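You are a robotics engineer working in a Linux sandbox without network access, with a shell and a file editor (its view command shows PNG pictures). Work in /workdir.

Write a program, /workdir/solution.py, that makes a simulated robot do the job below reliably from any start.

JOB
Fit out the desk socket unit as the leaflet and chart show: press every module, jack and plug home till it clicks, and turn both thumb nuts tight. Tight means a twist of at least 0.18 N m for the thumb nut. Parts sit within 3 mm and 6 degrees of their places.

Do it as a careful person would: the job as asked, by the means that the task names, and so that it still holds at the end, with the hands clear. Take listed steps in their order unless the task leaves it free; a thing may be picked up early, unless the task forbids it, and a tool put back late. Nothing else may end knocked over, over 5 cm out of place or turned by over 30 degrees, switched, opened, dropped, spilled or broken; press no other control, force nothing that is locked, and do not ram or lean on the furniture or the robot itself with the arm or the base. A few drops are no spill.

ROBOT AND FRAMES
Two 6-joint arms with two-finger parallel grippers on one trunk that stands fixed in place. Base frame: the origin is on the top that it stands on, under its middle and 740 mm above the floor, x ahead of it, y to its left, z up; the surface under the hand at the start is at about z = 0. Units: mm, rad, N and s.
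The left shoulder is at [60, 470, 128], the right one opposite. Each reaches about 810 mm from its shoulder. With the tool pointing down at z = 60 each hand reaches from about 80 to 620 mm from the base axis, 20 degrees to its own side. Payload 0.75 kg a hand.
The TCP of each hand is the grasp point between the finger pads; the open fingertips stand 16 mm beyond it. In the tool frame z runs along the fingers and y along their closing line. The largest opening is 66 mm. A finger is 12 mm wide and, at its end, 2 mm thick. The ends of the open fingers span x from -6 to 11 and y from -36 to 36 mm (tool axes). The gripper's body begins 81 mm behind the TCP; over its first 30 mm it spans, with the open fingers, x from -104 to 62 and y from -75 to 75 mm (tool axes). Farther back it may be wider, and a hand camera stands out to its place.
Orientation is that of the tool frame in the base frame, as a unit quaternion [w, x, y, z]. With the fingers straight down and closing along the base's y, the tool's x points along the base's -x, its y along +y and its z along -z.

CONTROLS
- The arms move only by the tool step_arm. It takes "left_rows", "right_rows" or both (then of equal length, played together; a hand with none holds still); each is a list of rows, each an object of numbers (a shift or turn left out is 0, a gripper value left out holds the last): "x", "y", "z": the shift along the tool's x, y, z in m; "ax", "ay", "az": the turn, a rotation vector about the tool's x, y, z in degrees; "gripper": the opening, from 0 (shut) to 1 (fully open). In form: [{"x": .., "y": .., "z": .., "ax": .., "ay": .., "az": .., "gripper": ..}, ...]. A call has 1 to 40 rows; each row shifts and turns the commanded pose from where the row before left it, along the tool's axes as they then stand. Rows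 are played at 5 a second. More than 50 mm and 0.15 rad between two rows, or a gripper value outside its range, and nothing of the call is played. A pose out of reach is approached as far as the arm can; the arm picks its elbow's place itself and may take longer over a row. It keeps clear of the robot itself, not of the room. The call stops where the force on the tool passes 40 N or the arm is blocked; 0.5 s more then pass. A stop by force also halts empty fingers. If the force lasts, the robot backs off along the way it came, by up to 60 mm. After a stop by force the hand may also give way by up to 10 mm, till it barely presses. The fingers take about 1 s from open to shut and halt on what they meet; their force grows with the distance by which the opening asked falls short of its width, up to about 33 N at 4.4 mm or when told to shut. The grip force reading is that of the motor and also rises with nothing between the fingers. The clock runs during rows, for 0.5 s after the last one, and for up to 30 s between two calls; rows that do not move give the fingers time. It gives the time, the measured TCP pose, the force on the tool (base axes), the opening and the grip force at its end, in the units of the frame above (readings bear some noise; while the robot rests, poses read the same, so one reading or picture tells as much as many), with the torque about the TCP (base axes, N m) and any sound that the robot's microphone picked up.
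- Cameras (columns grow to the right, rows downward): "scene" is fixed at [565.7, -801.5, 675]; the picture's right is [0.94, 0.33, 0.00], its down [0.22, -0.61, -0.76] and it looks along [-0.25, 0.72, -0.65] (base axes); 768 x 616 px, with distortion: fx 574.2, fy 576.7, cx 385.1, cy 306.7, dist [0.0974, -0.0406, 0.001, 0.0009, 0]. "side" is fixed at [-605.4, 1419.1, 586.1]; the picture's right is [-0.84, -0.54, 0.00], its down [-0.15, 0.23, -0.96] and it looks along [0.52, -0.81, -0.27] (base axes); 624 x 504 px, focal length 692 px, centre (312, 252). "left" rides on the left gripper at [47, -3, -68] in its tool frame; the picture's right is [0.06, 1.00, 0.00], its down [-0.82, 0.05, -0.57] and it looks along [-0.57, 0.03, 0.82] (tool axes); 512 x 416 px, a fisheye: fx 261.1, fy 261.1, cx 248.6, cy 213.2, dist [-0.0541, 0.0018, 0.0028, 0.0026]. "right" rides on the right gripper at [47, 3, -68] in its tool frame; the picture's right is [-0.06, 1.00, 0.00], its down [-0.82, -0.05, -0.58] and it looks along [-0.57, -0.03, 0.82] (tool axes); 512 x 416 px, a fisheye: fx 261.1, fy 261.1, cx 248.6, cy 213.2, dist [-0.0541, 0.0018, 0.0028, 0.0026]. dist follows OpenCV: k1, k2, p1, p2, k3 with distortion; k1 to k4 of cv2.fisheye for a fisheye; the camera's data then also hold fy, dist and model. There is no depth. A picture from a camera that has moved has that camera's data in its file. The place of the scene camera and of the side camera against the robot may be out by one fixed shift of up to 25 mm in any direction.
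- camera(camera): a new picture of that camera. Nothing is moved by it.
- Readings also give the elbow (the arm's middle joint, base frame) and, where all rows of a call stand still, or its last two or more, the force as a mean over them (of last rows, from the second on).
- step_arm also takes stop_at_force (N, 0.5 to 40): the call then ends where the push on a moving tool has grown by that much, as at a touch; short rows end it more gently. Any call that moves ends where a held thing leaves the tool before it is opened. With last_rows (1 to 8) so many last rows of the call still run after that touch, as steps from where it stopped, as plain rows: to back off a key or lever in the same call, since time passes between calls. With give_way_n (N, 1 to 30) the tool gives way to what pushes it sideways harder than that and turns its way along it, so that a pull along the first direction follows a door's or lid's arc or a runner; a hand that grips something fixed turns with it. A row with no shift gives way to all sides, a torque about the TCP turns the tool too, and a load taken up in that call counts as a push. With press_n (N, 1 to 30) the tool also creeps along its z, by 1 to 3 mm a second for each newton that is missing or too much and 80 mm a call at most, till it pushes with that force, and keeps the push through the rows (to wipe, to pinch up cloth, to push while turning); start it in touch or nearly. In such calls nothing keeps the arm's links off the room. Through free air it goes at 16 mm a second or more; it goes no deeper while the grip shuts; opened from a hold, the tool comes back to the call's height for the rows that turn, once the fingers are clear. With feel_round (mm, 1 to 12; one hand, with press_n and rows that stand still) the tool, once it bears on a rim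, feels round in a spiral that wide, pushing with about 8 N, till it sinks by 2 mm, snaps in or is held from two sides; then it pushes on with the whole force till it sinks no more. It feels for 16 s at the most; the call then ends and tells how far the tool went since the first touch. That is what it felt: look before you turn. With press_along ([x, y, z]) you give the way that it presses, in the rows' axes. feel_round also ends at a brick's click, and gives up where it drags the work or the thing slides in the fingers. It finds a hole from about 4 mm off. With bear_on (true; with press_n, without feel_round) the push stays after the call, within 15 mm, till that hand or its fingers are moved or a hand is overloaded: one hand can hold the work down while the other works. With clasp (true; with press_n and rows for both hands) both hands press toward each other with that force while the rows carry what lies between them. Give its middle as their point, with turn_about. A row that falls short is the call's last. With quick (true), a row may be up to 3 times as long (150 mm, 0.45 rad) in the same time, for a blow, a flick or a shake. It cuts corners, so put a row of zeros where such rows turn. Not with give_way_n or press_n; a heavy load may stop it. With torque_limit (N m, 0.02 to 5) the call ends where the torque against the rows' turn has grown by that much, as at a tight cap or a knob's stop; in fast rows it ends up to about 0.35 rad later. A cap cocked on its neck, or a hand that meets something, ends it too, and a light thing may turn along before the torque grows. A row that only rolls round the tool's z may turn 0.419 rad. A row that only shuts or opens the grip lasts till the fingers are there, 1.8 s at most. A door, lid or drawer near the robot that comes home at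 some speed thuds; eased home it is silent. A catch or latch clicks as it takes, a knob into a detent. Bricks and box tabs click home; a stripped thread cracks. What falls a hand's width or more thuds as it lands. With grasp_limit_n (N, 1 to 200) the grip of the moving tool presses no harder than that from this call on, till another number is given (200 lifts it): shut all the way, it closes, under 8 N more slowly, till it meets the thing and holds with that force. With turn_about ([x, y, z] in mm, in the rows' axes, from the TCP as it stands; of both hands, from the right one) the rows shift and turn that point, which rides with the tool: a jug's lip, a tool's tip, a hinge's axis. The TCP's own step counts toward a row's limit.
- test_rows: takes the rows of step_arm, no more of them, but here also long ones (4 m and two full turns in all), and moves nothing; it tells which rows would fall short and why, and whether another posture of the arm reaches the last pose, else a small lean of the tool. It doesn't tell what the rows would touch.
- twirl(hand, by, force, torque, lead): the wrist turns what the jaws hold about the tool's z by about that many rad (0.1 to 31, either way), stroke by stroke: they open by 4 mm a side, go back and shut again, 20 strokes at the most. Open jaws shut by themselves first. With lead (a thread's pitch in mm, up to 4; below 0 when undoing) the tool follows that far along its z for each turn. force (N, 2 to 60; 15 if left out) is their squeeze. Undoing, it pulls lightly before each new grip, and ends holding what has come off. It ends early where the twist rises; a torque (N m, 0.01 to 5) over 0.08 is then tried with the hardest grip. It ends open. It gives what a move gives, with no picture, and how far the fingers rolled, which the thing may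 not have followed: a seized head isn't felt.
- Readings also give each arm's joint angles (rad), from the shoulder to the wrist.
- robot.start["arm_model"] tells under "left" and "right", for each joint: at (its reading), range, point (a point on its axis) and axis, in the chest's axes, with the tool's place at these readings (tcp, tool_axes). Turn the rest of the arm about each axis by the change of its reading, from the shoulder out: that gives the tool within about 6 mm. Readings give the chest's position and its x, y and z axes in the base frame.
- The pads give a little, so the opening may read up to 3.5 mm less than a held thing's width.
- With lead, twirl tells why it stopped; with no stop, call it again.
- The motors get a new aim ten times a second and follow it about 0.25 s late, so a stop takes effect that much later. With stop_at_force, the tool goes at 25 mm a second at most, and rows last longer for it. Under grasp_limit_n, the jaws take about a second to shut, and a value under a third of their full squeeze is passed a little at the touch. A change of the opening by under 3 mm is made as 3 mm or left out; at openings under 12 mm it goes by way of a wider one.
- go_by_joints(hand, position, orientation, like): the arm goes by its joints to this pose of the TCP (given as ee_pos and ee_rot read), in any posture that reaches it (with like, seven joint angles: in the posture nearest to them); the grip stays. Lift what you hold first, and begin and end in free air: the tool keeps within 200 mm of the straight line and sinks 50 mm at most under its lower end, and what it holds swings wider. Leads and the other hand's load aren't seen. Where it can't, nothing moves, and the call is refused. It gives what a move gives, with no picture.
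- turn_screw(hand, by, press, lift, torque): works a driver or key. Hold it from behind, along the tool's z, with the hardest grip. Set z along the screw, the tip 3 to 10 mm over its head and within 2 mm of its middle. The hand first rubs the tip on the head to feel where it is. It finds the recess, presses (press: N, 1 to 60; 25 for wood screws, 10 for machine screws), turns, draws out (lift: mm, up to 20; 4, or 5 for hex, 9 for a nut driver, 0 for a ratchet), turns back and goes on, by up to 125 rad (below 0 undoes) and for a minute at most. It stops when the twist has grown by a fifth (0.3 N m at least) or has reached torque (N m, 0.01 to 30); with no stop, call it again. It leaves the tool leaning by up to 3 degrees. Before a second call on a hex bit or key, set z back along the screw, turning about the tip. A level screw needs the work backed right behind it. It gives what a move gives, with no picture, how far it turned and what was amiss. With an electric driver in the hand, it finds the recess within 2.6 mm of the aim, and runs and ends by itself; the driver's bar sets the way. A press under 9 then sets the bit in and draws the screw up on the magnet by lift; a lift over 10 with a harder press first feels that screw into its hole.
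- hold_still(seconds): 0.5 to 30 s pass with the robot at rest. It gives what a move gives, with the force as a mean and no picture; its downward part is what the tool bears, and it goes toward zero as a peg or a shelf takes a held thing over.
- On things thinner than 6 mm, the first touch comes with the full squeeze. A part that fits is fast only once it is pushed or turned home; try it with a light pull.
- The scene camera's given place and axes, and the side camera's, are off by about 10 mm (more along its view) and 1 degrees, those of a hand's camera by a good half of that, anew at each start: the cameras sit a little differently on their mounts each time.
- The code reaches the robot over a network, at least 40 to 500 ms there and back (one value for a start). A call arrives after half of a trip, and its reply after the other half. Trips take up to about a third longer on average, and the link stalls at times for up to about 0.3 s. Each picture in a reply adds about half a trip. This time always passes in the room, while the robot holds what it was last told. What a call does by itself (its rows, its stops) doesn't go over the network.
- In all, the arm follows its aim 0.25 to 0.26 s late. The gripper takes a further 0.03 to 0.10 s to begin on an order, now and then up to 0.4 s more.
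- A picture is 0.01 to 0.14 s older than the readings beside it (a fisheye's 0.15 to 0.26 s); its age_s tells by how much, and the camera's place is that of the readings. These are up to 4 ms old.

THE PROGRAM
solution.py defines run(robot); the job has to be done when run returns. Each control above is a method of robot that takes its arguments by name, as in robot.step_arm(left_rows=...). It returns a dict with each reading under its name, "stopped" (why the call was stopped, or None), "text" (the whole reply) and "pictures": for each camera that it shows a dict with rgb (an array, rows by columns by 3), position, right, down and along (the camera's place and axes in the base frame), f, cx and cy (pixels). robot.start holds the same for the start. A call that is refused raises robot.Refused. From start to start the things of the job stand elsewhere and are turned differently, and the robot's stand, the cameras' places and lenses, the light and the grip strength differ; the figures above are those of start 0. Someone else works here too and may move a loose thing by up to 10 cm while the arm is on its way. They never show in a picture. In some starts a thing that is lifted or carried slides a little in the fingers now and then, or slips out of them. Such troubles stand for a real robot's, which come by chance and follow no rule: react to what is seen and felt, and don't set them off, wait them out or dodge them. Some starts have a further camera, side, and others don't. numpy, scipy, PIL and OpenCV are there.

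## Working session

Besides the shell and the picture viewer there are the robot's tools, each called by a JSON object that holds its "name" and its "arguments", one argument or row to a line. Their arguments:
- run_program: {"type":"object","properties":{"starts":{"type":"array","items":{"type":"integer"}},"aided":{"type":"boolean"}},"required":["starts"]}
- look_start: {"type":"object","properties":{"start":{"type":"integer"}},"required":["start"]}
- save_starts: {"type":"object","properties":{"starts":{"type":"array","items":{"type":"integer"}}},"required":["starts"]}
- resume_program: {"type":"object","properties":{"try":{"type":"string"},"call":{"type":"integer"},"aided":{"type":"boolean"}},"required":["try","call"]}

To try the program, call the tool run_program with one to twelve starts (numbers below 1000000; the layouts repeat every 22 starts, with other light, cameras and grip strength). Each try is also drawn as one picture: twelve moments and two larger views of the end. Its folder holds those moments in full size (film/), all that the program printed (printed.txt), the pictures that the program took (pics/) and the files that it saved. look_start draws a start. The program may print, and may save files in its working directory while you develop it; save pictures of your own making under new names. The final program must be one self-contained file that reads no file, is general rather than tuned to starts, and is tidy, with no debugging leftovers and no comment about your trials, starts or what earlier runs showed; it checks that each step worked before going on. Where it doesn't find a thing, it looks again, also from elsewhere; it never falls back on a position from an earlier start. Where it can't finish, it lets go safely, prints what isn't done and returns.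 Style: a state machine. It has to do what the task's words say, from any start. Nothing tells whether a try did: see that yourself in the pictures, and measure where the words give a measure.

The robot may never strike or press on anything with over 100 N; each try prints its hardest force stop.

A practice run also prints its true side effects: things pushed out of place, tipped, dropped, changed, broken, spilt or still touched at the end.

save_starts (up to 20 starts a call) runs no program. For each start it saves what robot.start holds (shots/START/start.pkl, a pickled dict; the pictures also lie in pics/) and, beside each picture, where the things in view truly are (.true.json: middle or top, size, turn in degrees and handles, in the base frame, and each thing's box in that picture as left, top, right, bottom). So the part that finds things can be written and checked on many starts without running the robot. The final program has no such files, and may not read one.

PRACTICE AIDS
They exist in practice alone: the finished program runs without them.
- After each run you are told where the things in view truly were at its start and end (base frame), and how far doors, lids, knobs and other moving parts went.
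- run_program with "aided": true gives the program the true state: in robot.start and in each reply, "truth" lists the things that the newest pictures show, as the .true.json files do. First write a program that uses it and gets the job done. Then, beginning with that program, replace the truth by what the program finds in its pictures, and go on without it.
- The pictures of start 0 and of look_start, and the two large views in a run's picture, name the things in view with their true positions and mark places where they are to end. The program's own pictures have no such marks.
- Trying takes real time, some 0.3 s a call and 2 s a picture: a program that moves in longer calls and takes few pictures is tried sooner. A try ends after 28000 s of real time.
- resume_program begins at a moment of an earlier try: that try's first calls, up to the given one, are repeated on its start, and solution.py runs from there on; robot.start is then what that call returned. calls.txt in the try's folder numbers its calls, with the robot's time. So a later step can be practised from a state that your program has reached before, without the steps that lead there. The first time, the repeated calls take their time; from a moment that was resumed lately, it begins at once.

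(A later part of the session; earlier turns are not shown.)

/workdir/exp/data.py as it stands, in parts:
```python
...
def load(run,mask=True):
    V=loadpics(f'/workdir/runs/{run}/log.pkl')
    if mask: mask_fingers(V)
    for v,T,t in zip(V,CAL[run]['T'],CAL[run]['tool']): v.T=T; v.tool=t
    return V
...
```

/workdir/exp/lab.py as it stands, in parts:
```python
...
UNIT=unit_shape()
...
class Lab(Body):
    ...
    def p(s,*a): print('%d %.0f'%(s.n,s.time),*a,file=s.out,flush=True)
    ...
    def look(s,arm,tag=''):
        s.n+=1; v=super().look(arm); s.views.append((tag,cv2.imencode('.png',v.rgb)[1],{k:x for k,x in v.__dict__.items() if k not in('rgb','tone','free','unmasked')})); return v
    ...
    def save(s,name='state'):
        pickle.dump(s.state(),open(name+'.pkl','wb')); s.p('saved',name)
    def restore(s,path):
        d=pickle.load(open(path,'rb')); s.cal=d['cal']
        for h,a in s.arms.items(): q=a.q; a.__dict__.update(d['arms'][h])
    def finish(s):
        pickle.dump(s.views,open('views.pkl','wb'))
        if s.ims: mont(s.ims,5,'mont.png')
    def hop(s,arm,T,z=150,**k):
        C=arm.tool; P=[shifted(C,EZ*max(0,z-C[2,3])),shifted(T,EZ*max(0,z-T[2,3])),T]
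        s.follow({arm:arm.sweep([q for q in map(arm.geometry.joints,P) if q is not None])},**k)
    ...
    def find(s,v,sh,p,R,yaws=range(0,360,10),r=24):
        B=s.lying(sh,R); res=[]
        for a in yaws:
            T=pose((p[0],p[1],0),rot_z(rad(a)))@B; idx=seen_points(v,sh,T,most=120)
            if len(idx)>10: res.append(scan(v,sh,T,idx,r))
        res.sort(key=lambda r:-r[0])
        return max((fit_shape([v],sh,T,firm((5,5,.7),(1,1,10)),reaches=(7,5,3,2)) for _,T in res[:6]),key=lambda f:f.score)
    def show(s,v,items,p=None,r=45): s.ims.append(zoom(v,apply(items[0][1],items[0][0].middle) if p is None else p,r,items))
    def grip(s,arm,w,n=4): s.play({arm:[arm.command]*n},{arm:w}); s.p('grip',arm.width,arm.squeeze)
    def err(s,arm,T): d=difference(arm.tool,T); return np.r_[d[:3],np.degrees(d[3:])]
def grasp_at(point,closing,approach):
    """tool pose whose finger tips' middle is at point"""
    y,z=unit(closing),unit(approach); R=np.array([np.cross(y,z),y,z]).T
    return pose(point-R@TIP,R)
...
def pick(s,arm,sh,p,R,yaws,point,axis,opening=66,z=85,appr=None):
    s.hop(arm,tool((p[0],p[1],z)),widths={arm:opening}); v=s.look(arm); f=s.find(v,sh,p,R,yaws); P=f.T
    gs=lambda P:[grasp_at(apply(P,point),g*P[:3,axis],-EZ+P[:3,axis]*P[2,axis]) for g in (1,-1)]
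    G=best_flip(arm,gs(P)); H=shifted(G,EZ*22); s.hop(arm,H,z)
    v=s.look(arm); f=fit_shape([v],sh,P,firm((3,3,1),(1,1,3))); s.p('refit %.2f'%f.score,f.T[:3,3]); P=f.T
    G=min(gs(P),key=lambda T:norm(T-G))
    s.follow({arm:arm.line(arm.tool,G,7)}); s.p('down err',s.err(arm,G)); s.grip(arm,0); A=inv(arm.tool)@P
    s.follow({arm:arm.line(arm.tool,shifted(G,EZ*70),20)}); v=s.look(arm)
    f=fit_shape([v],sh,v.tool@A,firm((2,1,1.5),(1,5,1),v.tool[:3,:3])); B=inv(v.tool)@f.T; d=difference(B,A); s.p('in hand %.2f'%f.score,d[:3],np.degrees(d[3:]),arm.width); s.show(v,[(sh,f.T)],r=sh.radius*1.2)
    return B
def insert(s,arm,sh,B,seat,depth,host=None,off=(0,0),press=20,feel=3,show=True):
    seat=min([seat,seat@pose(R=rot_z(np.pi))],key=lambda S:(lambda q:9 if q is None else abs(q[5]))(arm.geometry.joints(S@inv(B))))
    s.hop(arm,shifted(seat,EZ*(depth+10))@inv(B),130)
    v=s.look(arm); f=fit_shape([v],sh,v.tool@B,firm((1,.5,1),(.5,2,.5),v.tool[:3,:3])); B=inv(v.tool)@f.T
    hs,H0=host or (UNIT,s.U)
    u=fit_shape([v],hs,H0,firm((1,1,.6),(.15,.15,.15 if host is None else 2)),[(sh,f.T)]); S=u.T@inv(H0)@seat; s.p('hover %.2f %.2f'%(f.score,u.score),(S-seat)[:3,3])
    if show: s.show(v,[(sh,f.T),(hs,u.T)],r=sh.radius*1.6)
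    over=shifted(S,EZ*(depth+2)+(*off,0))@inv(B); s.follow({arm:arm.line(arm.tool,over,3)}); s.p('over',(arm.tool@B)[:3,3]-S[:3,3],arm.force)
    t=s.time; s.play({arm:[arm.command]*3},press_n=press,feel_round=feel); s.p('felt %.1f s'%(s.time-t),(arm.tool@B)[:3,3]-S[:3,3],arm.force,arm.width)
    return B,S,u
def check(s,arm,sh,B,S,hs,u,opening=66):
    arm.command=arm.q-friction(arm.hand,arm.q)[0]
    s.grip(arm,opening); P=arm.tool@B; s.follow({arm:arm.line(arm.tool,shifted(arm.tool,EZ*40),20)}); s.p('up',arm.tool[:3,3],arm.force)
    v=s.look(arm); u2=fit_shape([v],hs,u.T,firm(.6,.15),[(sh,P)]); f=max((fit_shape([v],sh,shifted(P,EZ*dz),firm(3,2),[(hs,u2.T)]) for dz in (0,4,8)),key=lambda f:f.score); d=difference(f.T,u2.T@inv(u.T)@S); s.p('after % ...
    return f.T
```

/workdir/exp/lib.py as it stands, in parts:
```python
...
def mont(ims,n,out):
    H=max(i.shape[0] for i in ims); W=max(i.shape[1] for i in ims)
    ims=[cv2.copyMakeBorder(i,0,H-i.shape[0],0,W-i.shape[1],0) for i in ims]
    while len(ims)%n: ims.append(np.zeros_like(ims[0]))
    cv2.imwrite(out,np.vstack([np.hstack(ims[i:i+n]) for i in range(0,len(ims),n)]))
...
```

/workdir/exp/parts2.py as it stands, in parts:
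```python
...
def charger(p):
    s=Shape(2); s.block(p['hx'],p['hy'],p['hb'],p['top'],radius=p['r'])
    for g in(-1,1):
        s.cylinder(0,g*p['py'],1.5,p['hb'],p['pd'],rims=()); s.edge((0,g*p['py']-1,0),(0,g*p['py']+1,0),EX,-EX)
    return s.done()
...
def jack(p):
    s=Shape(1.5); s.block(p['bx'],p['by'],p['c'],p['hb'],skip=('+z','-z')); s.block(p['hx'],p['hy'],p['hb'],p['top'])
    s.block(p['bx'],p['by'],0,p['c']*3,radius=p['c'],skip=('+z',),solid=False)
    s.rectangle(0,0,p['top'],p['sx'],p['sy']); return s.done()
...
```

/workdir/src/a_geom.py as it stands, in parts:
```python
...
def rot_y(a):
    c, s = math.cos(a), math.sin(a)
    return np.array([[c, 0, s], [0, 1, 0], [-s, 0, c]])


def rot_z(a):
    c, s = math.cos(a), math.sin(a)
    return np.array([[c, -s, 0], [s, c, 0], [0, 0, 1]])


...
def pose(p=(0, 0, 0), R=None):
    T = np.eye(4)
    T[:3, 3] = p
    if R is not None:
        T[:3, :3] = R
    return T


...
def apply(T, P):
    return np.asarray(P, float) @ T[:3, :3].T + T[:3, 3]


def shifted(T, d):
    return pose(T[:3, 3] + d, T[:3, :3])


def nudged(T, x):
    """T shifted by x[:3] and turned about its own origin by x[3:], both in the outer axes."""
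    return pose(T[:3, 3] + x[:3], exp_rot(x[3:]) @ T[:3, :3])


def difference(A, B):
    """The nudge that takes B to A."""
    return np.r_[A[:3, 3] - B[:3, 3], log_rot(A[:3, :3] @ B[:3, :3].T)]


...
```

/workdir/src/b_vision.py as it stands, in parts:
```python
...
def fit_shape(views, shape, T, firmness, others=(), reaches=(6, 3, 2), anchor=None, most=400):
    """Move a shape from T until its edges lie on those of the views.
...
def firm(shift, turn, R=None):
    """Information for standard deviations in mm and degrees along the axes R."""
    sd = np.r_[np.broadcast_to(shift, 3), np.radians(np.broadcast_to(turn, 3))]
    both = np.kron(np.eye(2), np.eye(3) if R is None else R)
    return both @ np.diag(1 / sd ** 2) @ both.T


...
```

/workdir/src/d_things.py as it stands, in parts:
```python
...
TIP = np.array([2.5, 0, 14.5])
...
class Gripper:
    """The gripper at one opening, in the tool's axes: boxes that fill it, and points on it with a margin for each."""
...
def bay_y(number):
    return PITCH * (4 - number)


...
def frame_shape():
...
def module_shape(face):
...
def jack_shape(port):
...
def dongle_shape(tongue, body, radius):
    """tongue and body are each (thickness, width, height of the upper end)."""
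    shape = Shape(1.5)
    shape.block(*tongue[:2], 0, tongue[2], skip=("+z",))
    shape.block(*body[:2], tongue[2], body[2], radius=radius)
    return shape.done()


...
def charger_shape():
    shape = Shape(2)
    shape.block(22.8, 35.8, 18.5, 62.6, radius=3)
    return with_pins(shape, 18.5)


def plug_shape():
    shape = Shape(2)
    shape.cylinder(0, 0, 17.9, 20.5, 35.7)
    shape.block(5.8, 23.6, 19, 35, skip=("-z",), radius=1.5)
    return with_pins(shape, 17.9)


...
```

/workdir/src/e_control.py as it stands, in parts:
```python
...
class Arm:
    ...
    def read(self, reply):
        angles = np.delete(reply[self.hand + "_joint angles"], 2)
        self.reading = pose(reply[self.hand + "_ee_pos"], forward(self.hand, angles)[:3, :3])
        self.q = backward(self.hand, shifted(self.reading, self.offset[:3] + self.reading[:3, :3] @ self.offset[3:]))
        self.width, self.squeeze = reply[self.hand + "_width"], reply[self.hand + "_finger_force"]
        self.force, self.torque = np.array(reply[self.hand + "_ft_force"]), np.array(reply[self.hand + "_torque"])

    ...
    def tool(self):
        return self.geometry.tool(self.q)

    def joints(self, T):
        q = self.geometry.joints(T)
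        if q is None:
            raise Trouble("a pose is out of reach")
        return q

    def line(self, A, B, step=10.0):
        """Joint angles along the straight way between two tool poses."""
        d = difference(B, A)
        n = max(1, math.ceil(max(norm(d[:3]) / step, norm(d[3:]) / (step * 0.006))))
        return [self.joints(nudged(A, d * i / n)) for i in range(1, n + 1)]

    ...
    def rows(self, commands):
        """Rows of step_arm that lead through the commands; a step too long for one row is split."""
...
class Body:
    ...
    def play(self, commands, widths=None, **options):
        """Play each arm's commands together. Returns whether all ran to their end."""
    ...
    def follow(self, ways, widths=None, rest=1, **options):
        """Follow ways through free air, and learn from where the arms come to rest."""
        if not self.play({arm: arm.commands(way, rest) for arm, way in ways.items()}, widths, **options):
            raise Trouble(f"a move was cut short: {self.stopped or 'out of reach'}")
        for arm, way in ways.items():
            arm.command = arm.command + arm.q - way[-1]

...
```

```bash
cd /workdir && python - <<'E'
import sys; sys.path.insert(0,'exp')
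from lib import *
d=pickle.load(open('shots/0/start.pkl','rb'))
for h in HANDS: print(d['arm_model'][h]['range'], d['arm_model'][h]['at'])
E
ls runs/007_start0 runs/009_start0 runs/006_start0; cut -c1-260 runs/007_start0/printed.txt | head -40
```

```text
[[-3.05433, 3.05433], [-1.81514, 1.22173], [0.0, 0.0], [0.03491, 3.10669], [-3.05433, 3.05433], [-1.8326, 2.19911], [-3.05433, 3.05433]] [0.66933, -0.0178, 0.0, 1.39923, -0.00052, 1.775, 0.66654]
[[-3.05433, 3.05433], [-1.81514, 1.22173], [0.0, 0.0], [0.03491, 3.10669], [-3.05433, 3.05433], [-1.8326, 2.19911], [-3.05433, 3.05433]] [1.09188, 0.62134, 0.0, 0.51749, 0.0007, 2.02039, 1.08699]
runs/006_start0:
calls.txt
film
film.png
pics
printed.txt
reach.pkl
solution.py

runs/007_start0:
calls.txt
film
film.png
pics
printed.txt
reach.pkl
solution.py

runs/009_start0:
calls.txt
film
film.png
log.pkl
pics
printed.txt
solution.py
real 193.9137442111969
```

```bash
cd /workdir && cat >> exp/lab.py <<'E'
def box_gap(P,boxes):
    d=np.maximum(boxes[None,:,0]-P[:,None],P[:,None]-boxes[None,:,1]); return (norm(np.maximum(d,0),axis=2)+np.minimum(d.max(2),0)).min(1)
def hand_gap(A,wa,B,wb):
    a,b=Gripper.at(wa),Gripper.at(wb); X=inv(B)@A
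    f=box_gap(apply(X,a.points),b.boxes); body=a.margins>5
    return f[~body].min(), min(f[body].min(),box_gap(apply(inv(X),b.points[b.margins>5]),a.boxes).min())
def margin(arm,T):
    q=arm.geometry.joints(T,False)
    if q is None: return -1
    return min((q-JOINT_LOW).min(),(JOINT_HIGH-q).min(),q[4]-.25,q[2]-.45)
def meeting(a,ga,b,gb,n=6000):
    """part poses where arm a with tool ga (in part frame) and arm b with gb both reach"""
    rng=np.random.default_rng(0); best=[]
    for R in Rotation.random(n,random_state=1).as_matrix():
        if max((R@ga[:3,2])[2],(R@gb[:3,2])[2])>0: continue
        for x in (250,300):
            P=pose((x,0,210),R); best.append((min(margin(a,P@ga),margin(b,P@gb),.45)-.05*((R@ga[:3,2])[2]+(R@gb[:3,2])[2]),P))
    return max(best,key=lambda t:t[0])
def rows_to(arm,way):
    keep=arm.command; r=arm.rows(way); arm.command=keep; return r
E
cat > /tmp/t.py <<'E'
import sys; sys.path.insert(0,'/workdir/exp')
from lab import *
d=pickle.load(open('/workdir/runs/012_start0/bay1.pkl','rb'))
class A: pass
L,R=A(),A(); L.__dict__.update(d['arms']['left']); R.__dict__.update(d['arms']['right'])
for gs in (1,-1):
  for name,cl in (('y+',EY),('y-',-EY),('x+',EX),('x-',-EX)):
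   for th in (0,20):
    ga=grasp_at(np.array([-2,0,7.]),gs*EY,(-math.cos(rad(th)),0,math.sin(rad(th)))); gb=grasp_at(np.array([0,0,20.5]),cl,-EZ)
    m,P=meeting(L,ga,R,gb,1500)
    print(gs,name,th,np.array(hand_gap(ga,16,gb,32)),'%.2f'%m,L.geometry.joints(P@ga),R.geometry.joints(P@gb))
E
python /tmp/t.py
```

```text
1 y+ 0 [ 6.41 49.5 ] 0.51 [0.79 0.56 1.   0.9  1.57 2.3 ] [ 0.8   0.12  1.71  1.01  0.89 -0.69]
1 y+ 20 [ 9.5 75.8] 0.50 [0.8  0.28 1.49 1.01 1.07 2.22] [ 0.73  0.17  1.74  1.23  0.99 -1.12]
1 y- 0 [ 6.44 36.68] 0.51 [0.79 0.56 1.   0.9  1.57 2.3 ] [0.8  0.11 1.73 1.02 0.88 2.44]
1 y- 20 [ 9.5  70.89] 0.50 [0.8  0.28 1.49 1.01 1.07 2.22] [0.73 0.16 1.76 1.24 0.99 2.  ]
1 x+ 0 [ 5.87 38.95] 0.51 [0.76 0.24 1.69 1.35 0.97 1.77] [0.87 0.4  1.07 0.5  1.48 1.14]
1 x+ 20 [11.19 60.95] 0.50 [0.8  0.28 1.49 1.01 1.07 2.22] [0.73 0.17 1.74 1.24 1.   0.43]
1 x- 0 [ 5.87 38.95] 0.51 [0.79 0.56 1.   0.9  1.57 2.3 ] [ 0.8   0.11  1.72  1.01  0.88 -2.26]
1 x- 20 [11.19 60.95] 0.50 [0.73 0.4  1.42 1.22 1.28 2.  ] [ 0.8   0.11  1.72  1.01  0.88 -2.26]
-1 y+ 0 [5.02 0.5 ] 0.51 [ 0.86  0.49  1.01  0.69  1.48 -0.6 ] [ 0.73  0.17  1.74  1.23  0.99 -1.12]
-1 y+ 20 [ 8.67 42.94] 0.50 [ 0.8   0.29  1.46  1.    1.08 -0.91] [ 0.73  0.17  1.74  1.23  0.99 -1.12]
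-1 y- 0 [ 5.07 34.  ] 0.51 [ 0.86  0.49  1.01  0.69  1.48 -0.6 ] [0.73 0.16 1.76 1.24 0.99 2.  ]
-1 y- 20 [ 8.67 69.17] 0.50 [ 0.8   0.29  1.46  1.    1.08 -0.91] [0.73 0.16 1.76 1.24 0.99 2.  ]
-1 x+ 0 [ 4.55 17.5 ] 0.51 [ 0.76  0.24  1.67  1.34  0.98 -1.36] [0.87 0.4  1.07 0.5  1.48 1.14]
-1 x+ 20 [ 8.81 60.51] 0.50 [ 0.8   0.29  1.46  1.    1.08 -0.91] [0.73 0.17 1.74 1.24 1.   0.43]
-1 x- 0 [ 4.55 17.5 ] 0.51 [ 0.79  0.57  0.96  0.9   1.58 -0.82] [ 0.8   0.11  1.72  1.01  0.88 -2.26]
-1 x- 20 [ 8.81 60.51] 0.50 [ 0.73  0.41  1.4   1.22  1.29 -1.13] [ 0.8   0.11  1.72  1.01  0.88 -2.26]
```

```bash
cd /workdir && cat >> exp/lab.py <<'E'
def pick2(s,arm,sh,p,R,yaws,grasps,opening,z=85,R2=None):
    """grasps: tool poses in the part frame"""
    s.hop(arm,tool((p[0],p[1],z),0 if R2 is None else R2),widths={arm:opening}); v=s.look(arm); f=s.find(v,sh,p,R,yaws); P=f.T; s.p('found %.2f'%f.score,P[:3,3])
    g=max(grasps,key=lambda g:margin(arm,P@g)); G=P@g; s.hop(arm,G@pose((0,0,-25)),z)
    v=s.look(arm); f=fit_shape([v],sh,P,firm((3,3,1),(2,2,4))); s.p('refit %.2f'%f.score,f.T[:3,3]); P=f.T; G=P@g
    s.follow({arm:arm.line(arm.tool,G,7)}); s.p('down err',s.err(arm,G),'tip',apply(arm.tool,TIP),arm.force); s.grip(arm,0); A=inv(arm.tool)@P
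    s.follow({arm:arm.line(arm.tool,shifted(G,EZ*70),20)})
    return inhand(s,arm,sh,A)
def inhand(s,arm,sh,A,others=()):
    v=s.look(arm); f=fit_shape([v],sh,v.tool@A,firm((2,1,1.5),(2,6,2),v.tool[:3,:3]),others); B=inv(v.tool)@f.T; d=difference(B,A); s.p('in hand %.2f'%f.score,d[:3],np.degrees(d[3:]),arm.width); s.show(v,[(sh,f.T)],r=sh.radius*1.4)
    return B
def handover(s,a,B,b,grasps,sh,opening,giveopen):
    ga=inv(B); opts=[(meeting(a,ga,b,g,1500),g) for g in grasps]
    (m,P),g=max(opts,key=lambda o:min(hand_gap(ga,a.width,o[1],opening)[1],45)/100+o[0][0]); s.p('meet',m,hand_gap(ga,a.width,g,opening),P[:3,3])
    s.hop(a,P@ga,200); P=a.tool@B; s.hop(b,P@g@pose((0,0,-90)),200,widths={b:opening})
    s.p('TEST',s.robot.test_rows(**{b.hand+'_rows':rows_to(b,b.line(b.tool,P@g,10))})['text']); s.n+=1
    s.follow({b:b.line(b.tool,P@g@pose((0,0,-22)),15)}); v=s.look(b); P=a.tool@B
    f=fit_shape([v],sh,P,firm(2,2),[(Gripper.at(a.width),a.tool)]); d=difference(f.T,P); s.p('seen by taker %.2f'%f.score,d[:3],np.degrees(d[3:])); s.show(v,[(sh,f.T)],r=60); P=f.T
    s.follow({b:b.line(b.tool,P@g,6)}); s.p('at',s.err(b,P@g),b.force,a.force); s.grip(b,0); s.p('forces',b.force,a.force); A=inv(b.tool)@P
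    s.grip(a,giveopen); s.follow({a:a.line(a.tool,a.tool@pose((0,0,-60)),15)})
    B=inhand(s,b,sh,A); s.hop(a,tool((260,380*SIDE[a.hand],220)),0); return B
E
cat > solution.py <<'E'
import sys; sys.path.insert(0,'/workdir/exp')
from lab import *
def run(robot):
    s=Lab(robot,pose((345,-15,0))) if 0 else None
    import pickle
    d=pickle.load(open('/workdir/shots/0/start.pkl','rb')); st=robot.start; robot.start=d
    s=Lab(robot,pose((345,-15,0))); s.restore('/workdir/runs/012_start0/bay1.pkl'); s.U=s.cal.unit; s.n=92
    try:
        W=lambda x,y: apply(s.U,(x-345,y+15,0))
        sh=jack_shape((4.8,14.5)); t=rad(8)
        B=pick2(s,s.L,sh,W(292,197),rot_y(rad(84)),range(0,360,10),[grasp_at(np.array([4.,0,7.]),g*EY,(math.cos(t),0,math.sin(t))) for g in (1,-1)],30); s.save('picked')
        B=handover(s,s.L,B,s.R,[grasp_at(np.array([0,0,20.5]),c,-EZ) for c in (EY,-EY)],sh,32,26); s.save('handed'); pickle.dump(B,open('B.pkl','wb'))
        hs=module_shape('carrier'); H=s.U@pose((0,bay_y(5),8))
        B,S,u=insert(s,s.R,sh,B,H@pose((11.5,0,24)),18,host=(hs,H),press=20); check(s,s.R,sh,B,S,hs,u,32)
        s.hop(s.R,tool((260,-380,220))); s.save('jack')
    finally: s.finish()
E
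grep -n "" runs/012_start0/calls.txt | tail -3
```

```text
90:90 249.1 s step_arm
91:91 249.7 s camera
92:92 254.9 s step_arm
```

{"name": "resume_program", "arguments": {
  "try": "012_start0",
  "call": 92,
  "aided": true
}}

```text
start 0: the program ran to its end; ended at 324 s after 27 calls; force stops 0; side effects: none; picture: runs/013_start0/film.png
truly, at the start (base frame, mm): top frame middle [445.0, -15.0, 17.0], turned -90.0 degrees; switch module middle [444.0, -270.0, 24.0], turned -92.0 degrees; socket module middle [434.0, 233.0, 21.0], turned 162.0 degrees; socket module middle [464.0, -457.0, 21.0], turned 51.0 degrees; charging module middle [73.0, 151.0, 21.0], turned -139.0 degrees; jack carrier middle [453.0, -371.0, 21.0], turned -135.0 degrees; jack carrier middle [415.0, 333.0, 21.0], turned 125.0 degrees; blank module middle [104.0, 253.0, 21.0], turned -152.0 degrees; network jack middle [339.0, 371.0, 9.0], turned 66.0 degrees; video jack middle [292.0, 197.0, 9.0], turned 101.0 degrees; network jack middle [198.0, 174.0, 9.0], turned 64.0 degrees; audio jack middle [142.0, -95.0, 9.0], turned -145.0 degrees; memory stick middle [235.0, 5.0, 40.0], turned -90.0 degrees; receiver dongle middle [283.0, -248.0, 4.0], turned 116.0 degrees; video dongle middle [235.0, -95.0, 50.0], turned -90.0 degrees; phone charger middle [322.0, -352.0, 12.0], turned 32.0 degrees
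truly, at the end (base frame, mm): top frame middle [445.0, -15.0, 17.0], turned -90.0 degrees; switch module middle [444.0, -270.0, 24.0], turned -92.0 degrees; socket module middle [345.0, 81.0, 29.0], turned 90.0 degrees; socket module middle [344.0, -159.0, 47.0], turned 90.0 degrees; charging module middle [73.0, 151.0, 21.0], turned -139.0 degrees; jack carrier middle [345.0, -63.0, 29.0], turned -90.0 degrees; jack carrier middle [345.0, 129.0, 29.0], turned 89.0 degrees; blank module middle [104.0, 253.0, 21.0], turned -152.0 degrees; network jack middle [339.0, 371.0, 9.0], turned 66.0 degrees; video jack middle [357.0, -63.0, 47.0], turned 90.0 degrees; network jack middle [198.0, 174.0, 9.0], turned 64.0 degrees; audio jack middle [142.0, -95.0, 9.0], turned -145.0 degrees; memory stick middle [235.0, 5.0, 40.0], turned -90.0 degrees; receiver dongle middle [283.0, -248.0, 4.0], turned 116.0 degrees; video dongle middle [235.0, -95.0, 50.0], turned -90.0 degrees; phone charger middle [322.0, -352.0, 12.0], turned 32.0 degrees
```

```bash
cd /workdir && cut -c1-220 runs/013_start0/log.txt; tail -2 runs/013_start0/calls.txt
```

```text
94 258 found 0.60 [277.1  198.4    7.01]
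96 262 refit 0.67 [276.49 198.58   7.78]
97 265 down err [ 0.15 -0.66 -0.76  0.08 -0.13 -0.18] tip [283.91 199.36   3.77] [-0.9  1.8  0. ]
98 267 grip 14.8 33.1
100 269 in hand 0.63 [-0.86  0.44 -0.21] [ 0.22  0.6  -0.23] 14.8
100 269 saved picked
100 269 meet 0.501561210637647 (np.float64(6.186312657105393), np.float64(46.211394843386444)) [300.   0. 210.]
102 281 TEST every row is in reach
105 284 seen by taker 0.41 [-1.31 -0.13 -1.95] [-0.59  0.52  0.38]
106 287 at [-0.46 -0.79  0.48 -0.07 -0.27 -0.14] [-2.1 -1.2 -1.2] [ 0.3  0.2 -0.6]
107 289 grip 19.8 33.3
107 289 forces [-2.2 -1.7 -0.1] [-0.1  0.8  0. ]
108 291 grip 25.9 0.0
110 293 in hand 0.63 [ 1.06 -1.07  0.85] [-0.73  0.59 -0.15] 19.8
111 298 saved handed
113 303 hover 0.52 0.74 [-0.16  0.18 -0.09]
114 306 over [-1.66  1.74 18.96] [-0.2  0.2  0.1]
115 315   TEXT the right tool went since the first touch: [-0.4, -3.9, -18.0] | heard: snap | stopped in row 3 (right hand): it sank and bears again, or is held from two sides; the commanded pose is now the measured one 
115 315 felt 8.2 s [0.19 0.72 0.8 ] [-1.4 -1.6  0.1] 19.8
116 317 grip 31.7 0.1
117 319 up [358.86 -60.64 106.03] [2.2 3.1 1. ]
118 319 after 0.68 [0.08 0.93 1.7 ] [ 1.62 -0.85  0.3 ]
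119 324 saved jack
118 319.1 s camera
119 323.5 s step_arm
```

View /workdir/runs/013_start0/mont.png

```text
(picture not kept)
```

```bash
cd /workdir && python - <<'E'
import re
s=open('exp/lab.py').read()
s=s.replace("def insert(s,arm,sh,B,seat,depth,host=None,off=(0,0),press=20,feel=3,show=True):\n    seat=min([seat,seat@pose(R=rot_z(np.pi))],key=lambda S:(lambda q:9 if q is None else abs(q[5]))(arm.geometry.joints(S@inv(B))))",
"def insert(s,arm,sh,B,seat,depth,host=None,off=(0,0),press=20,feel=3,show=True,flips=(0,1),zhop=130):\n    seat=max([seat@pose(R=rot_z(np.pi*k)) for k in flips],key=lambda S:margin(arm,S@inv(B))); s.p('seat x',seat[:3,0],'margin',margin(arm,seat@inv(B)))")
s=s.replace("s.hop(arm,shifted(seat,EZ*(depth+10))@inv(B),130)","s.hop(arm,shifted(seat,EZ*(depth+10))@inv(B),zhop)")
s=s.replace("s.play({arm:[arm.command]*3},press_n=press,feel_round=feel)","s.play({arm:[arm.command]*3},press_n=press,feel_round=feel,press_along=(-arm.tool[2,:3]).tolist())")
s=s.replace("s.follow({arm:arm.line(arm.tool,shifted(arm.tool,EZ*40),20)}); s.p('up'","s.follow({arm:arm.line(arm.tool,arm.tool@pose((0,0,-up)),20)}); s.p('up'").replace("def check(s,arm,sh,B,S,hs,u,opening=66):","def check(s,arm,sh,B,S,hs,u,opening=66,up=40):")
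s+='''
def resume(robot,path,n):
    robot.start=pickle.load(open('/workdir/shots/0/start.pkl','rb'))
    s=Lab(robot,pose((345,-15,0))); s.restore('/workdir/runs/'+path); s.U=s.cal.unit; s.n=n; return s
def pick3(s,arm,sh,P,grasps,opening,z=130,back=25,lift=70,others=()):
    g=max(grasps,key=lambda g:margin(arm,P@g)); s.p('margin',margin(arm,P@g)); s.hop(arm,P@g@pose((0,0,-back)),z,widths={arm:opening})
    v=s.look(arm); f=max((fit_shape([v],sh,nudged(P,np.r_[dx,dy,0,0,0,0]),firm((3,3,1),(2,2,4)),others,reaches=(9,6,3,2)) for dx,dy in ((0,0),(2,0),(-2,0),(0,2),(0,-2))),key=lambda f:f.score); s.p('refit %.2f'%f.score,(f.T-P)[:3,3]); P=f.T; G=P@g; s.show(v,[(sh,P)],r=sh.radius*1.3)
    s.follow({arm:arm.line(arm.tool,G,7)}); s.p('down err',s.err(arm,G),'tip',apply(arm.tool,TIP),arm.force); s.grip(arm,0); A=inv(arm.tool)@P
    s.follow({arm:arm.line(arm.tool,shifted(G,EZ*15),5)}); s.p('pull',arm.force); s.follow({arm:arm.line(arm.tool,shifted(G,EZ*lift),20)})
    return inhand(s,arm,sh,A)
def park(s,arm): s.hop(arm,tool((260,380*SIDE[arm.hand],220)),170)
'''
open('exp/lab.py','w').write(s)
E
cat > solution.py <<'E'
import sys; sys.path.insert(0,'/workdir/exp')
from lab import *
def run(robot):
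    s=resume(robot,'013_start0/jack.pkl',119); L,R=s.L,s.R
    try:
        W=lambda x,y,z=0: apply(s.U,(x-345,y+15,z))
        top=lambda z,ax=EY:[grasp_at(np.array([0,0,z]),g*ax,-EZ) for g in (1,-1)]
        sh=module_shape('usb'); t=rad(30)
        B=pick3(s,L,sh,pose(W(73,151),rot_z(rad(-49))),[grasp_at(np.array([0,0,34.]),g*EX,(0,k*math.sin(t),-math.cos(t))) for g in (1,-1) for k in (1,-1)],66,back=35)
        B,S,u=insert(s,L,sh,B,s.U@pose((0,bay_y(4),8)),30,press=22,show=False); check(s,L,sh,B,S,UNIT,u); s.save('usb')
        hs=sh; H=s.U@pose((0,bay_y(4),8)); sh=dongle_shape((4.3,11.5,9),(9,18,49),2)
        B=pick3(s,L,sh,s.U@pose((RACK_X,20,15)),top(22),30,back=40)
        B,S,u=insert(s,L,sh,B,H@pose((11.5,0,33)),9,host=(hs,H),press=20); check(s,L,sh,B,S,hs,u,30); park(s,L); s.save('stick')
        hs=jack_shape((4.8,14.5)); H=s.U@pose((11.5,bay_y(5),32.2)); sh=dongle_shape((4.2,14,9),(12,28,69),2)
        B=pick3(s,R,sh,s.U@pose((RACK_X,-80,15)),top(45),38,back=35)
        B,S,u=insert(s,R,sh,B,H@pose((0,0,20)),9,host=(hs,H),press=20,flips=(1,),zhop=170); check(s,R,sh,B,S,hs,u,38); park(s,R); s.save('video')
        sh=charger_shape(); t=rad(5)
        B=pick2(s,R,sh,W(322,-352),rot_y(rad(90)),range(0,360,10),[grasp_at(np.array([4.,0,28.]),g*EY,(math.cos(t),0,math.sin(t))) for g in (1,-1)],52); s.save('picked')
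        B=handover(s,R,B,L,top(45),sh,50,48); s.save('handed'); pickle.dump(B,open('B.pkl','wb'))
        hs=module_shape('socket'); H=s.U@pose((0,bay_y(2),8))
        B,S,u=insert(s,L,sh,B,H@pose((0,0,23.5)),18.5,host=(hs,H),press=28,zhop=170); check(s,L,sh,B,S,hs,u,50); park(s,L); s.save('charger')
    finally: s.finish()
E
```

```text
(no output)
```

{"name": "resume_program", "arguments": {
  "try": "013_start0",
  "call": 119,
  "aided": true
}}

```text
start 0: the program ran to its end; ended at 537 s after 72 calls; force stops 0; side effects: none; picture: runs/014_start0/film.png
truly, at the start (base frame, mm): top frame middle [445.0, -15.0, 17.0], turned -90.0 degrees; switch module middle [444.0, -270.0, 24.0], turned -92.0 degrees; socket module middle [434.0, 233.0, 21.0], turned 162.0 degrees; socket module middle [464.0, -457.0, 21.0], turned 51.0 degrees; charging module middle [73.0, 151.0, 21.0], turned -139.0 degrees; jack carrier middle [453.0, -371.0, 21.0], turned -135.0 degrees; jack carrier middle [415.0, 333.0, 21.0], turned 125.0 degrees; blank module middle [104.0, 253.0, 21.0], turned -152.0 degrees; network jack middle [339.0, 371.0, 9.0], turned 66.0 degrees; video jack middle [292.0, 197.0, 9.0], turned 101.0 degrees; network jack middle [198.0, 174.0, 9.0], turned 64.0 degrees; audio jack middle [142.0, -95.0, 9.0], turned -145.0 degrees; memory stick middle [235.0, 5.0, 40.0], turned -90.0 degrees; receiver dongle middle [283.0, -248.0, 4.0], turned 116.0 degrees; video dongle middle [235.0, -95.0, 50.0], turned -90.0 degrees; phone charger middle [322.0, -352.0, 12.0], turned 32.0 degrees
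truly, at the end (base frame, mm): top frame middle [445.0, -15.0, 17.0], turned -90.0 degrees; switch module middle [444.0, -270.0, 24.0], turned -92.0 degrees; socket module middle [345.0, 81.0, 29.0], turned 90.0 degrees; socket module middle [344.0, -159.0, 47.0], turned 90.0 degrees; charging module middle [345.0, -15.0, 29.0], turned -90.0 degrees; jack carrier middle [345.0, -63.0, 29.0], turned -90.0 degrees; jack carrier middle [345.0, 129.0, 29.0], turned 89.0 degrees; blank module middle [104.0, 253.0, 21.0], turned -152.0 degrees; network jack middle [339.0, 371.0, 9.0], turned 66.0 degrees; video jack middle [357.0, -63.0, 47.0], turned 90.0 degrees; network jack middle [198.0, 174.0, 9.0], turned 64.0 degrees; audio jack middle [142.0, -95.0, 9.0], turned -145.0 degrees; memory stick middle [356.0, -15.0, 66.0], turned 88.0 degrees; receiver dongle middle [283.0, -248.0, 4.0], turned 116.0 degrees; video dongle middle [356.0, -63.0, 87.0], turned 90.0 degrees; phone charger middle [345.0, 80.0, 69.0], turned -90.0 degrees
```

```bash
cd /workdir && cut -c1-170 runs/014_start0/log.txt; tail -1 runs/014_start0/calls.txt; python -c "
import cv2
i=cv2.imread('runs/014_start0/mont.png'); cv2.imwrite('v/a.png',cv2.resize(i,None,fx=.85,fy=.85,interpolation=cv2.INTER_AREA))"
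```

```text
119 0 margin 0.124565734728453
121 327 refit 0.63 [ 0.22  1.47 -0.68]
122 331 down err [ 0.16 -0.29  0.96 -0.52 -0.27 -0.28] tip [ 71.69 154.02  34.3 ] [-0.4  1.5  0.1]
123 333 grip 46.4 32.4
124 335 pull [-0.4 -0.9 -1.7]
126 337 in hand 0.79 [ 0.24 -0.76 -0.45] [-0.56  0.46 -0.17] 46.4
126 337 seat x [1.   0.01 0.  ] margin 0.40200204849219423
128 342 hover 0.55 0.57 [-0.96  0.08 -0.42]
129 345 over [ 0.47 -0.22 32.7 ] [-0.7  1.6 -1.1]
130 356   TEXT the left tool went since the first touch: [-2.0, 2.7, -30.5] | heard: snap | stopped in row 3 (left hand): it sank and bears again, or is held from two sid
130 356 felt 10.9 s [-0.15 -0.57  0.68] [ 2.1 -1.   5.8] 46.4
131 358 grip 65.9 0.1
132 360 up [343.14  21.1   83.48] [ 1.  -1.9 -0.6]
133 360 after 0.76 [0.17 0.15 0.26] [-0.06 -0.43  0.04]
133 360 saved usb
133 360 margin 0.1248920568526104
135 366 refit 0.63 [0.36 0.1  0.49]
136 370 down err [-0.3   1.17  0.04  0.32 -0.11 -0.1 ] tip [235.     9.67  37.53] [ 0.5  0.1 -0.7]
137 372 grip 16.9 33.2
138 374 pull [ 1.  -1.  -1.5]
140 376 in hand 0.78 [-0.28  0.41 -0.11] [-0.07 -0.3   0.15] 16.9
140 376 seat x [-1.   -0.01  0.  ] margin 0.28378798820026724
142 384 hover 0.57 0.24 [-0.11 -1.3   0.08]
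143 387 over [ 0.01 -0.81 14.86] [-2.5  3.  -1.5]
144 402   TEXT the left tool went since the first touch: [-1.9, 1.4, -9.3] | heard: snap | stopped in row 3 (left hand): it sank and bears again, or is held from two side
144 402 felt 14.4 s [-1.44  0.18  0.38] [ 2.6 -4.2  6.9] 16.9
145 404 grip 29.9 0.1
146 406 up [352.66 -12.11 117.01] [-1.8  4.3 -2.1]
147 406 after 0.79 [-1.98 -0.02 -1.99] [-0.12 -0.78  1.25]
148 414 saved stick
148 414 margin 0.2022926930932707
150 418 refit 0.56 [ 0.68 -1.57 -0.92]
151 421 down err [ 0.05 -0.85  0.5   0.01 -0.03  0.03] tip [236.39 -93.67  59.57] [1.3 1.5 0. ]
152 424 grip 26.6 33.2
153 426 pull [-0.1  0.3 -1.2]
155 428 in hand 0.84 [ 0.32  0.61 -0.39] [-0.64  0.29 -0.37] 26.6
155 428 seat x [-1.   -0.01  0.  ] margin 0.3863679403571273
157 436 hover 0.75 0.57 [-0.92  1.    0.19]
158 439 over [0.24 0.56 8.87] [ 0.   0.6 -1.6]
159 448   TEXT the right tool went since the first touch: [-1.9, -3.2, -9.1] | heard: snap | stopped in row 3 (right hand): it sank and bears again, or is held from two s
159 448 felt 8.4 s [-0.   -0.14 -0.89] [0.5 0.6 3.4] 26.6
160 450 grip 37.8 0.1
161 451 up [352.01 -60.87 147.47] [1.6 2.4 1.3]
162 451 after 0.73 [ 0.21 -0.16  0.02] [ 0.4  -0.47  0.07]
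163 459 saved video
165 462 found 0.52 [ 309.95 -321.57   11.03]
167 467 refit 0.33 [ 310.67 -322.26   10.45]
168 470 down err [-1.92 -0.96 -0.46 -0.11  0.27  0.05] tip [ 323.37 -347.04    5.75] [-1.   0.  -0.8]
169 472 grip 34.9 33.1
171 474 in hand 0.42 [-0.74 -0.93  1.42] [-0.24 -2.04 -1.12] 34.9
171 474 saved picked
171 474 meet 0.5099563443873232 (np.float64(8.761658858526213), np.float64(37.21416325648618)) [300.   0. 210.]
173 487 TEST every row is in reach
176 490 seen by taker 0.37 [ 1.   -1.21 -0.55] [-0.09 -0.5   1.23]
177 493 at [ 1.93  0.   -0.19  0.04 -0.09  0.14] [ 3.3 -2.7  2. ] [-0.2  0.3 -0.5]
178 495 grip 34.9 33.1
178 495 forces [ 3.5 -2.4  0.3] [ 0.7  0.8 -1.1]
179 497 grip 47.9 0.1
181 500 in hand 0.27 [0.82 0.67 0.4 ] [-0.21  0.76 -0.17] 34.9
182 505 saved handed
182 505 seat x [-1.   -0.01  0.  ] margin 0.39651591122880225
185 516 hover 0.33 0.56 [-1.18 -0.44 -0.15]
186 519 over [-0.53 -0.13 20.79] [-1.5  1.6  1.1]
187 524   TEXT the left tool went since the first touch: [-2.2, -0.5, -12.0] | stopped in row 3 (left hand): it sank and bears again, or is held from two sides; the comma
187 524 felt 5.2 s [ 1.7  -2.28  7.26] [-1.2  0.  -0.1] 34.9
188 526 grip 50.0 0.1
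189 528 up [339.86  83.16 136.98] [ 2.  -0.4 -0.8]
190 528 after 0.76 [-0.21 -0.74  4.25] [ 0.08 -1.29  0.56]
191 536 saved charger
191 536.5 s step_arm
```

View /workdir/v/a.png

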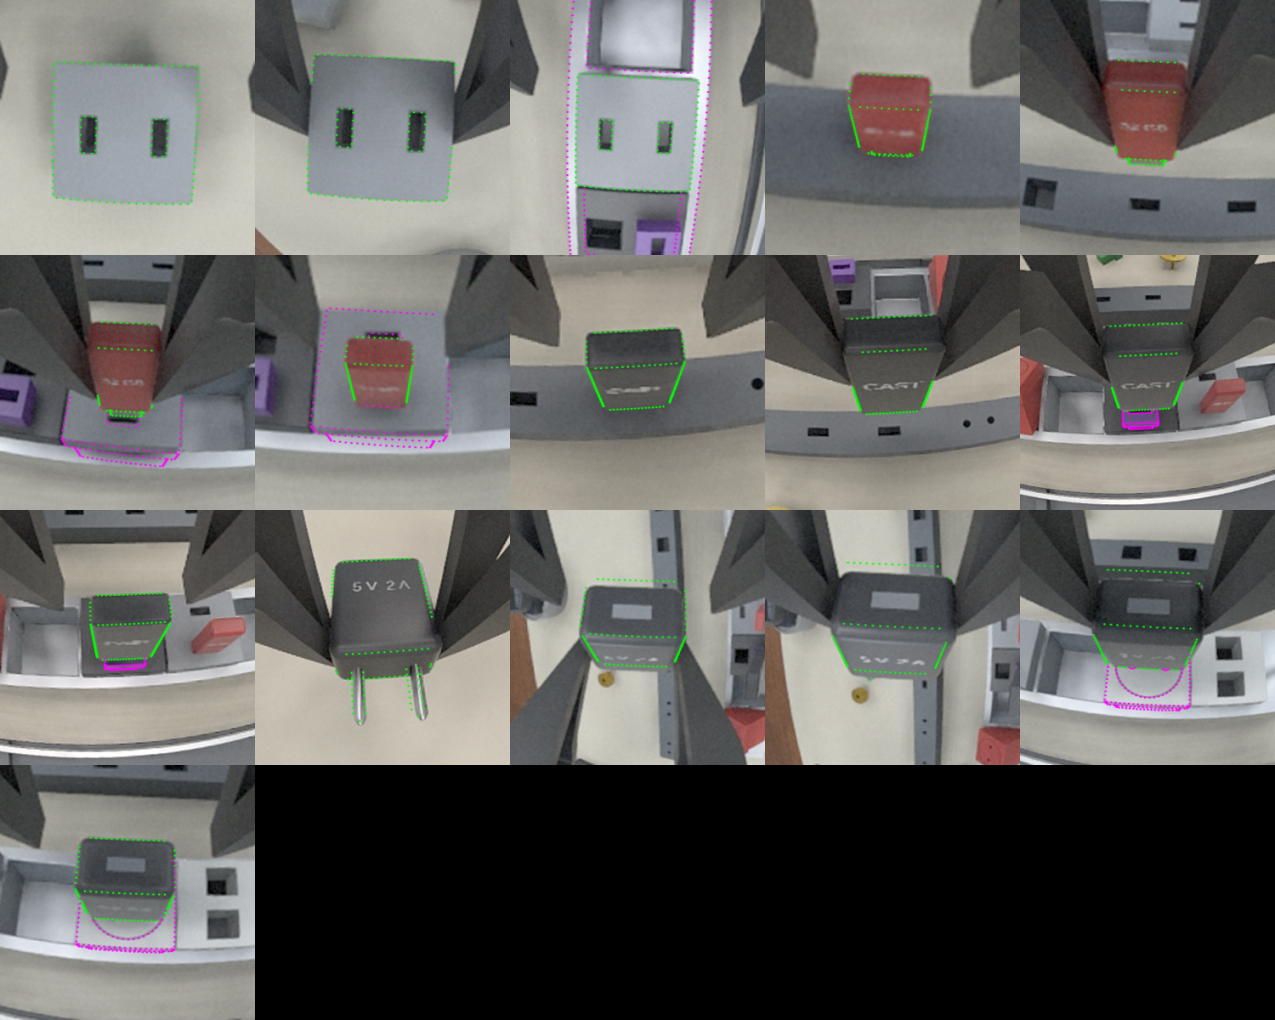

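```bash
cd /workdir && python - <<'E'
import json
for t in json.load(open('shots/0/pics/000_scene.true.json'))['things']: print(t['name'],t['size'],t.get('foot_top_z'))
E
sed -i 's/shape.block(22.8, 35.8, 18.5, 62.6, radius=3)/shape.block(22.8, 35.8, 18.5, 59, radius=3)/' src/d_things.py
cat >> exp/lab.py <<'E'
def press(s,arm,point,force,closing=EY,z=140):
    G=max([grasp_at(point,g*closing,-EZ) for g in (1,-1)],key=lambda T:margin(arm,T)); s.hop(arm,shifted(G,EZ*8),z,widths={arm:0})
    s.follow({arm:arm.line(arm.tool,shifted(G,EZ*2),3)}); s.p('tip',apply(arm.tool,TIP)-point,arm.force)
    for f in force:
        t=s.time; s.play({arm:[arm.command]*8},press_n=f); s.p('pressed',f,'%.1f s'%(s.time-t),apply(arm.tool,TIP)-point,arm.force)
    arm.command=arm.q.copy(); s.follow({arm:arm.line(arm.tool,shifted(arm.tool,EZ*40),20)}); s.p('up',apply(arm.tool,TIP)-point)
E
cat > solution.py <<'E'
import sys; sys.path.insert(0,'/workdir/exp')
from lab import *
def run(robot):
    late=robot.start['t']>400
    s=resume(robot,*(('014_start0/charger.pkl',191) if late else ('013_start0/jack.pkl',119))); L,R=s.L,s.R
    try:
        W=lambda x,y,z=0: apply(s.U,(x-345,y+15,z))
        top=lambda z,ax=EY:[grasp_at(np.array([0,0,z]),g*ax,-EZ) for g in (1,-1)]
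        if late:
            press(s,L,apply(s.U,(0,96,98.5)),(5,12,20,30),z=170); park(s,L)
            sh=dongle_shape((4.3,11.5,10),(8,15.8,31),2); t=rad(8)
            B=pick2(s,R,sh,W(283,-248),rot_y(rad(90)),range(0,360,10),[grasp_at(np.array([1.,0,14.]),g*EY,(math.cos(t),0,math.sin(t))) for g in (1,-1)],28); s.save('picked')
            B=handover(s,R,B,L,top(24),sh,28,26); s.save('handed')
            hs=module_shape('usb'); H=s.U@pose((0,bay_y(4),8))
            B,S,u=insert(s,L,sh,B,H@pose((-11.5,0,32)),10,host=(hs,H),press=20,zhop=170); check(s,L,sh,B,S,hs,u,26); park(s,L); s.save('receiver')
            press(s,R,apply(s.U,(0,-144,68)),(5,20),z=170)
            sh=plug_shape()
            B=pick2(s,R,sh,W(157,-17)+(30,-20,0),np.eye(3),range(0,180,10),top(25,EX),30) if 0 else None
            s.hop(R,tool(W(190,-50,130),0,10),170); v=s.look(R); f=s.find(v,sh,W(157,-17),np.eye(3),range(0,180,10),r=30); s.p('plug',f.score,f.T[:3,3],f.T[:3,0]); s.show(v,[(sh,f.T)])
            gs=[grasp_at(np.array([0,0,25.]),g*EX,(0,math.sin(rad(t)),-math.cos(rad(t)))) for g in (1,-1) for t in (0,15,-15,30,-30)]+[grasp_at(np.array([0,0,25.]),g*EY,(math.sin(rad(t)),0,-math.cos(rad(t)))) for g in (1,-1) for t in (0,15,-15,30,-30)]
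            B=pick3(s,R,sh,f.T,gs,36); s.p('B',B)
            hs=module_shape('socket'); H=s.U@pose((0,bay_y(7),8))
            B,S,u=insert(s,R,sh,B,H@pose((0,0,24)),18,host=(hs,H),press=28,zhop=170)
            for f in (20,30): s.play({R:[R.command]*8},press_n=f,press_along=(-R.tool[2,:3]).tolist()); s.p('more',(R.tool@B)[:3,3]-S[:3,3],R.force)
            check(s,R,sh,B,S,hs,u,36); park(s,R); s.save('plug')
        else:
            press(s,R,apply(s.U,(0,-144,68)),(5,20))
            sh=frame_shape(); F=s.U@pose((100,0,12)); V=[]
            for arm in (R,L):
                g=SIDE[arm.hand]; s.hop(arm,tool(apply(s.U,(100,g*170,90)),-g*90),120); v=s.look(arm); V.append(v); f=fit_shape([v],sh,F,firm(2,.5)); s.p('frame %.2f'%f.score,(f.T-F)[:3,3],np.degrees(difference(f.T,F)[3:])); s.show(v,[(sh,f.T)],apply(F,(0,g*170,5)),70); park(s,arm)
            F=fit_shape(V,sh,F,firm(2,.5)).T; s.p('both',(F-s.U)[:3,3]); s.save('seen')
            t=rad(18); g=max([grasp_at(np.array([0,0,4.]),k*EX,(0,math.sin(t),-math.cos(t))) for k in (1,-1)],key=lambda g:margin(R,F@g)); s.p(margin(R,F@g))
            s.hop(R,F@g@pose((0,0,-25)),110,widths={R:66}); v=s.look(R); s.show(v,[(sh,F)],r=70)
            s.follow({R:R.line(R.tool,F@g,7)}); s.p('down',s.err(R,F@g),R.force); s.grip(R,0); A=inv(R.tool)@F
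            s.follow({R:R.line(R.tool,shifted(F@g,EZ*70),12)}); s.p('force',R.force,R.torque); B=inhand(s,R,sh,A)
            S=s.U@pose((0,0,38)); s.follow({R:R.line(R.tool,shifted(S,EZ*40)@inv(B),15)}); B=inhand(s,R,sh,B)
            s.follow({R:R.line(R.tool,shifted(S,EZ*27)@inv(B),4)}); d=difference(R.tool@B,S); s.p('over',d[:3],np.degrees(d[3:])); s.save('over')
            s.hop(L,tool(apply(s.U,(0,170,130)),-90),150); v=s.look(L); s.show(v,[(sh,R.tool@B),(UNIT,s.U)],apply(S,(0,186,30)),40)
            t=s.time; s.play({R:[R.command]*3},press_n=8,feel_round=3,press_along=(-R.tool[2,:3]).tolist()); d=difference(R.tool@B,S); s.p('felt %.1f'%(s.time-t),d[:3],np.degrees(d[3:]),R.force)
            v=s.look(L); s.show(v,[(sh,R.tool@B),(UNIT,s.U)],apply(S,(0,186,30)),40); v=s.look(R); s.show(v,[],apply(S,(0,50,10)),100); s.save('felt')
    finally: s.finish()
E
```

```text
top frame [406.0, 58.0, 10.0] [12.0, 22.0]
switch module [47.0, 47.0, 48.0] [0.0, 48.0]
socket module [47.0, 47.0, 42.0] [0.0, 42.0]
socket module [47.0, 47.0, 42.0] [0.0, 42.0]
charging module [47.0, 47.0, 42.0] [0.0, 42.0]
jack carrier [47.0, 47.0, 42.0] [0.0, 42.0]
jack carrier [47.0, 47.0, 42.0] [0.0, 42.0]
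blank module [47.0, 47.0, 42.0] [0.0, 42.0]
network jack [21.0, 18.0, 29.0] [-2.0, 19.0]
video jack [21.0, 18.0, 29.0] [-2.0, 19.0]
network jack [21.0, 18.0, 29.0] [-2.0, 19.0]
audio jack [21.0, 18.0, 29.0] [-2.0, 19.0]
memory stick [18.0, 9.0, 49.0] [15.0, 64.0]
receiver dongle [16.0, 8.0, 31.0] [0.0, 8.0]
video dongle [28.0, 12.0, 69.0] [15.0, 84.0]
phone charger [36.0, 23.0, 63.0] [0.0, 23.0]
```

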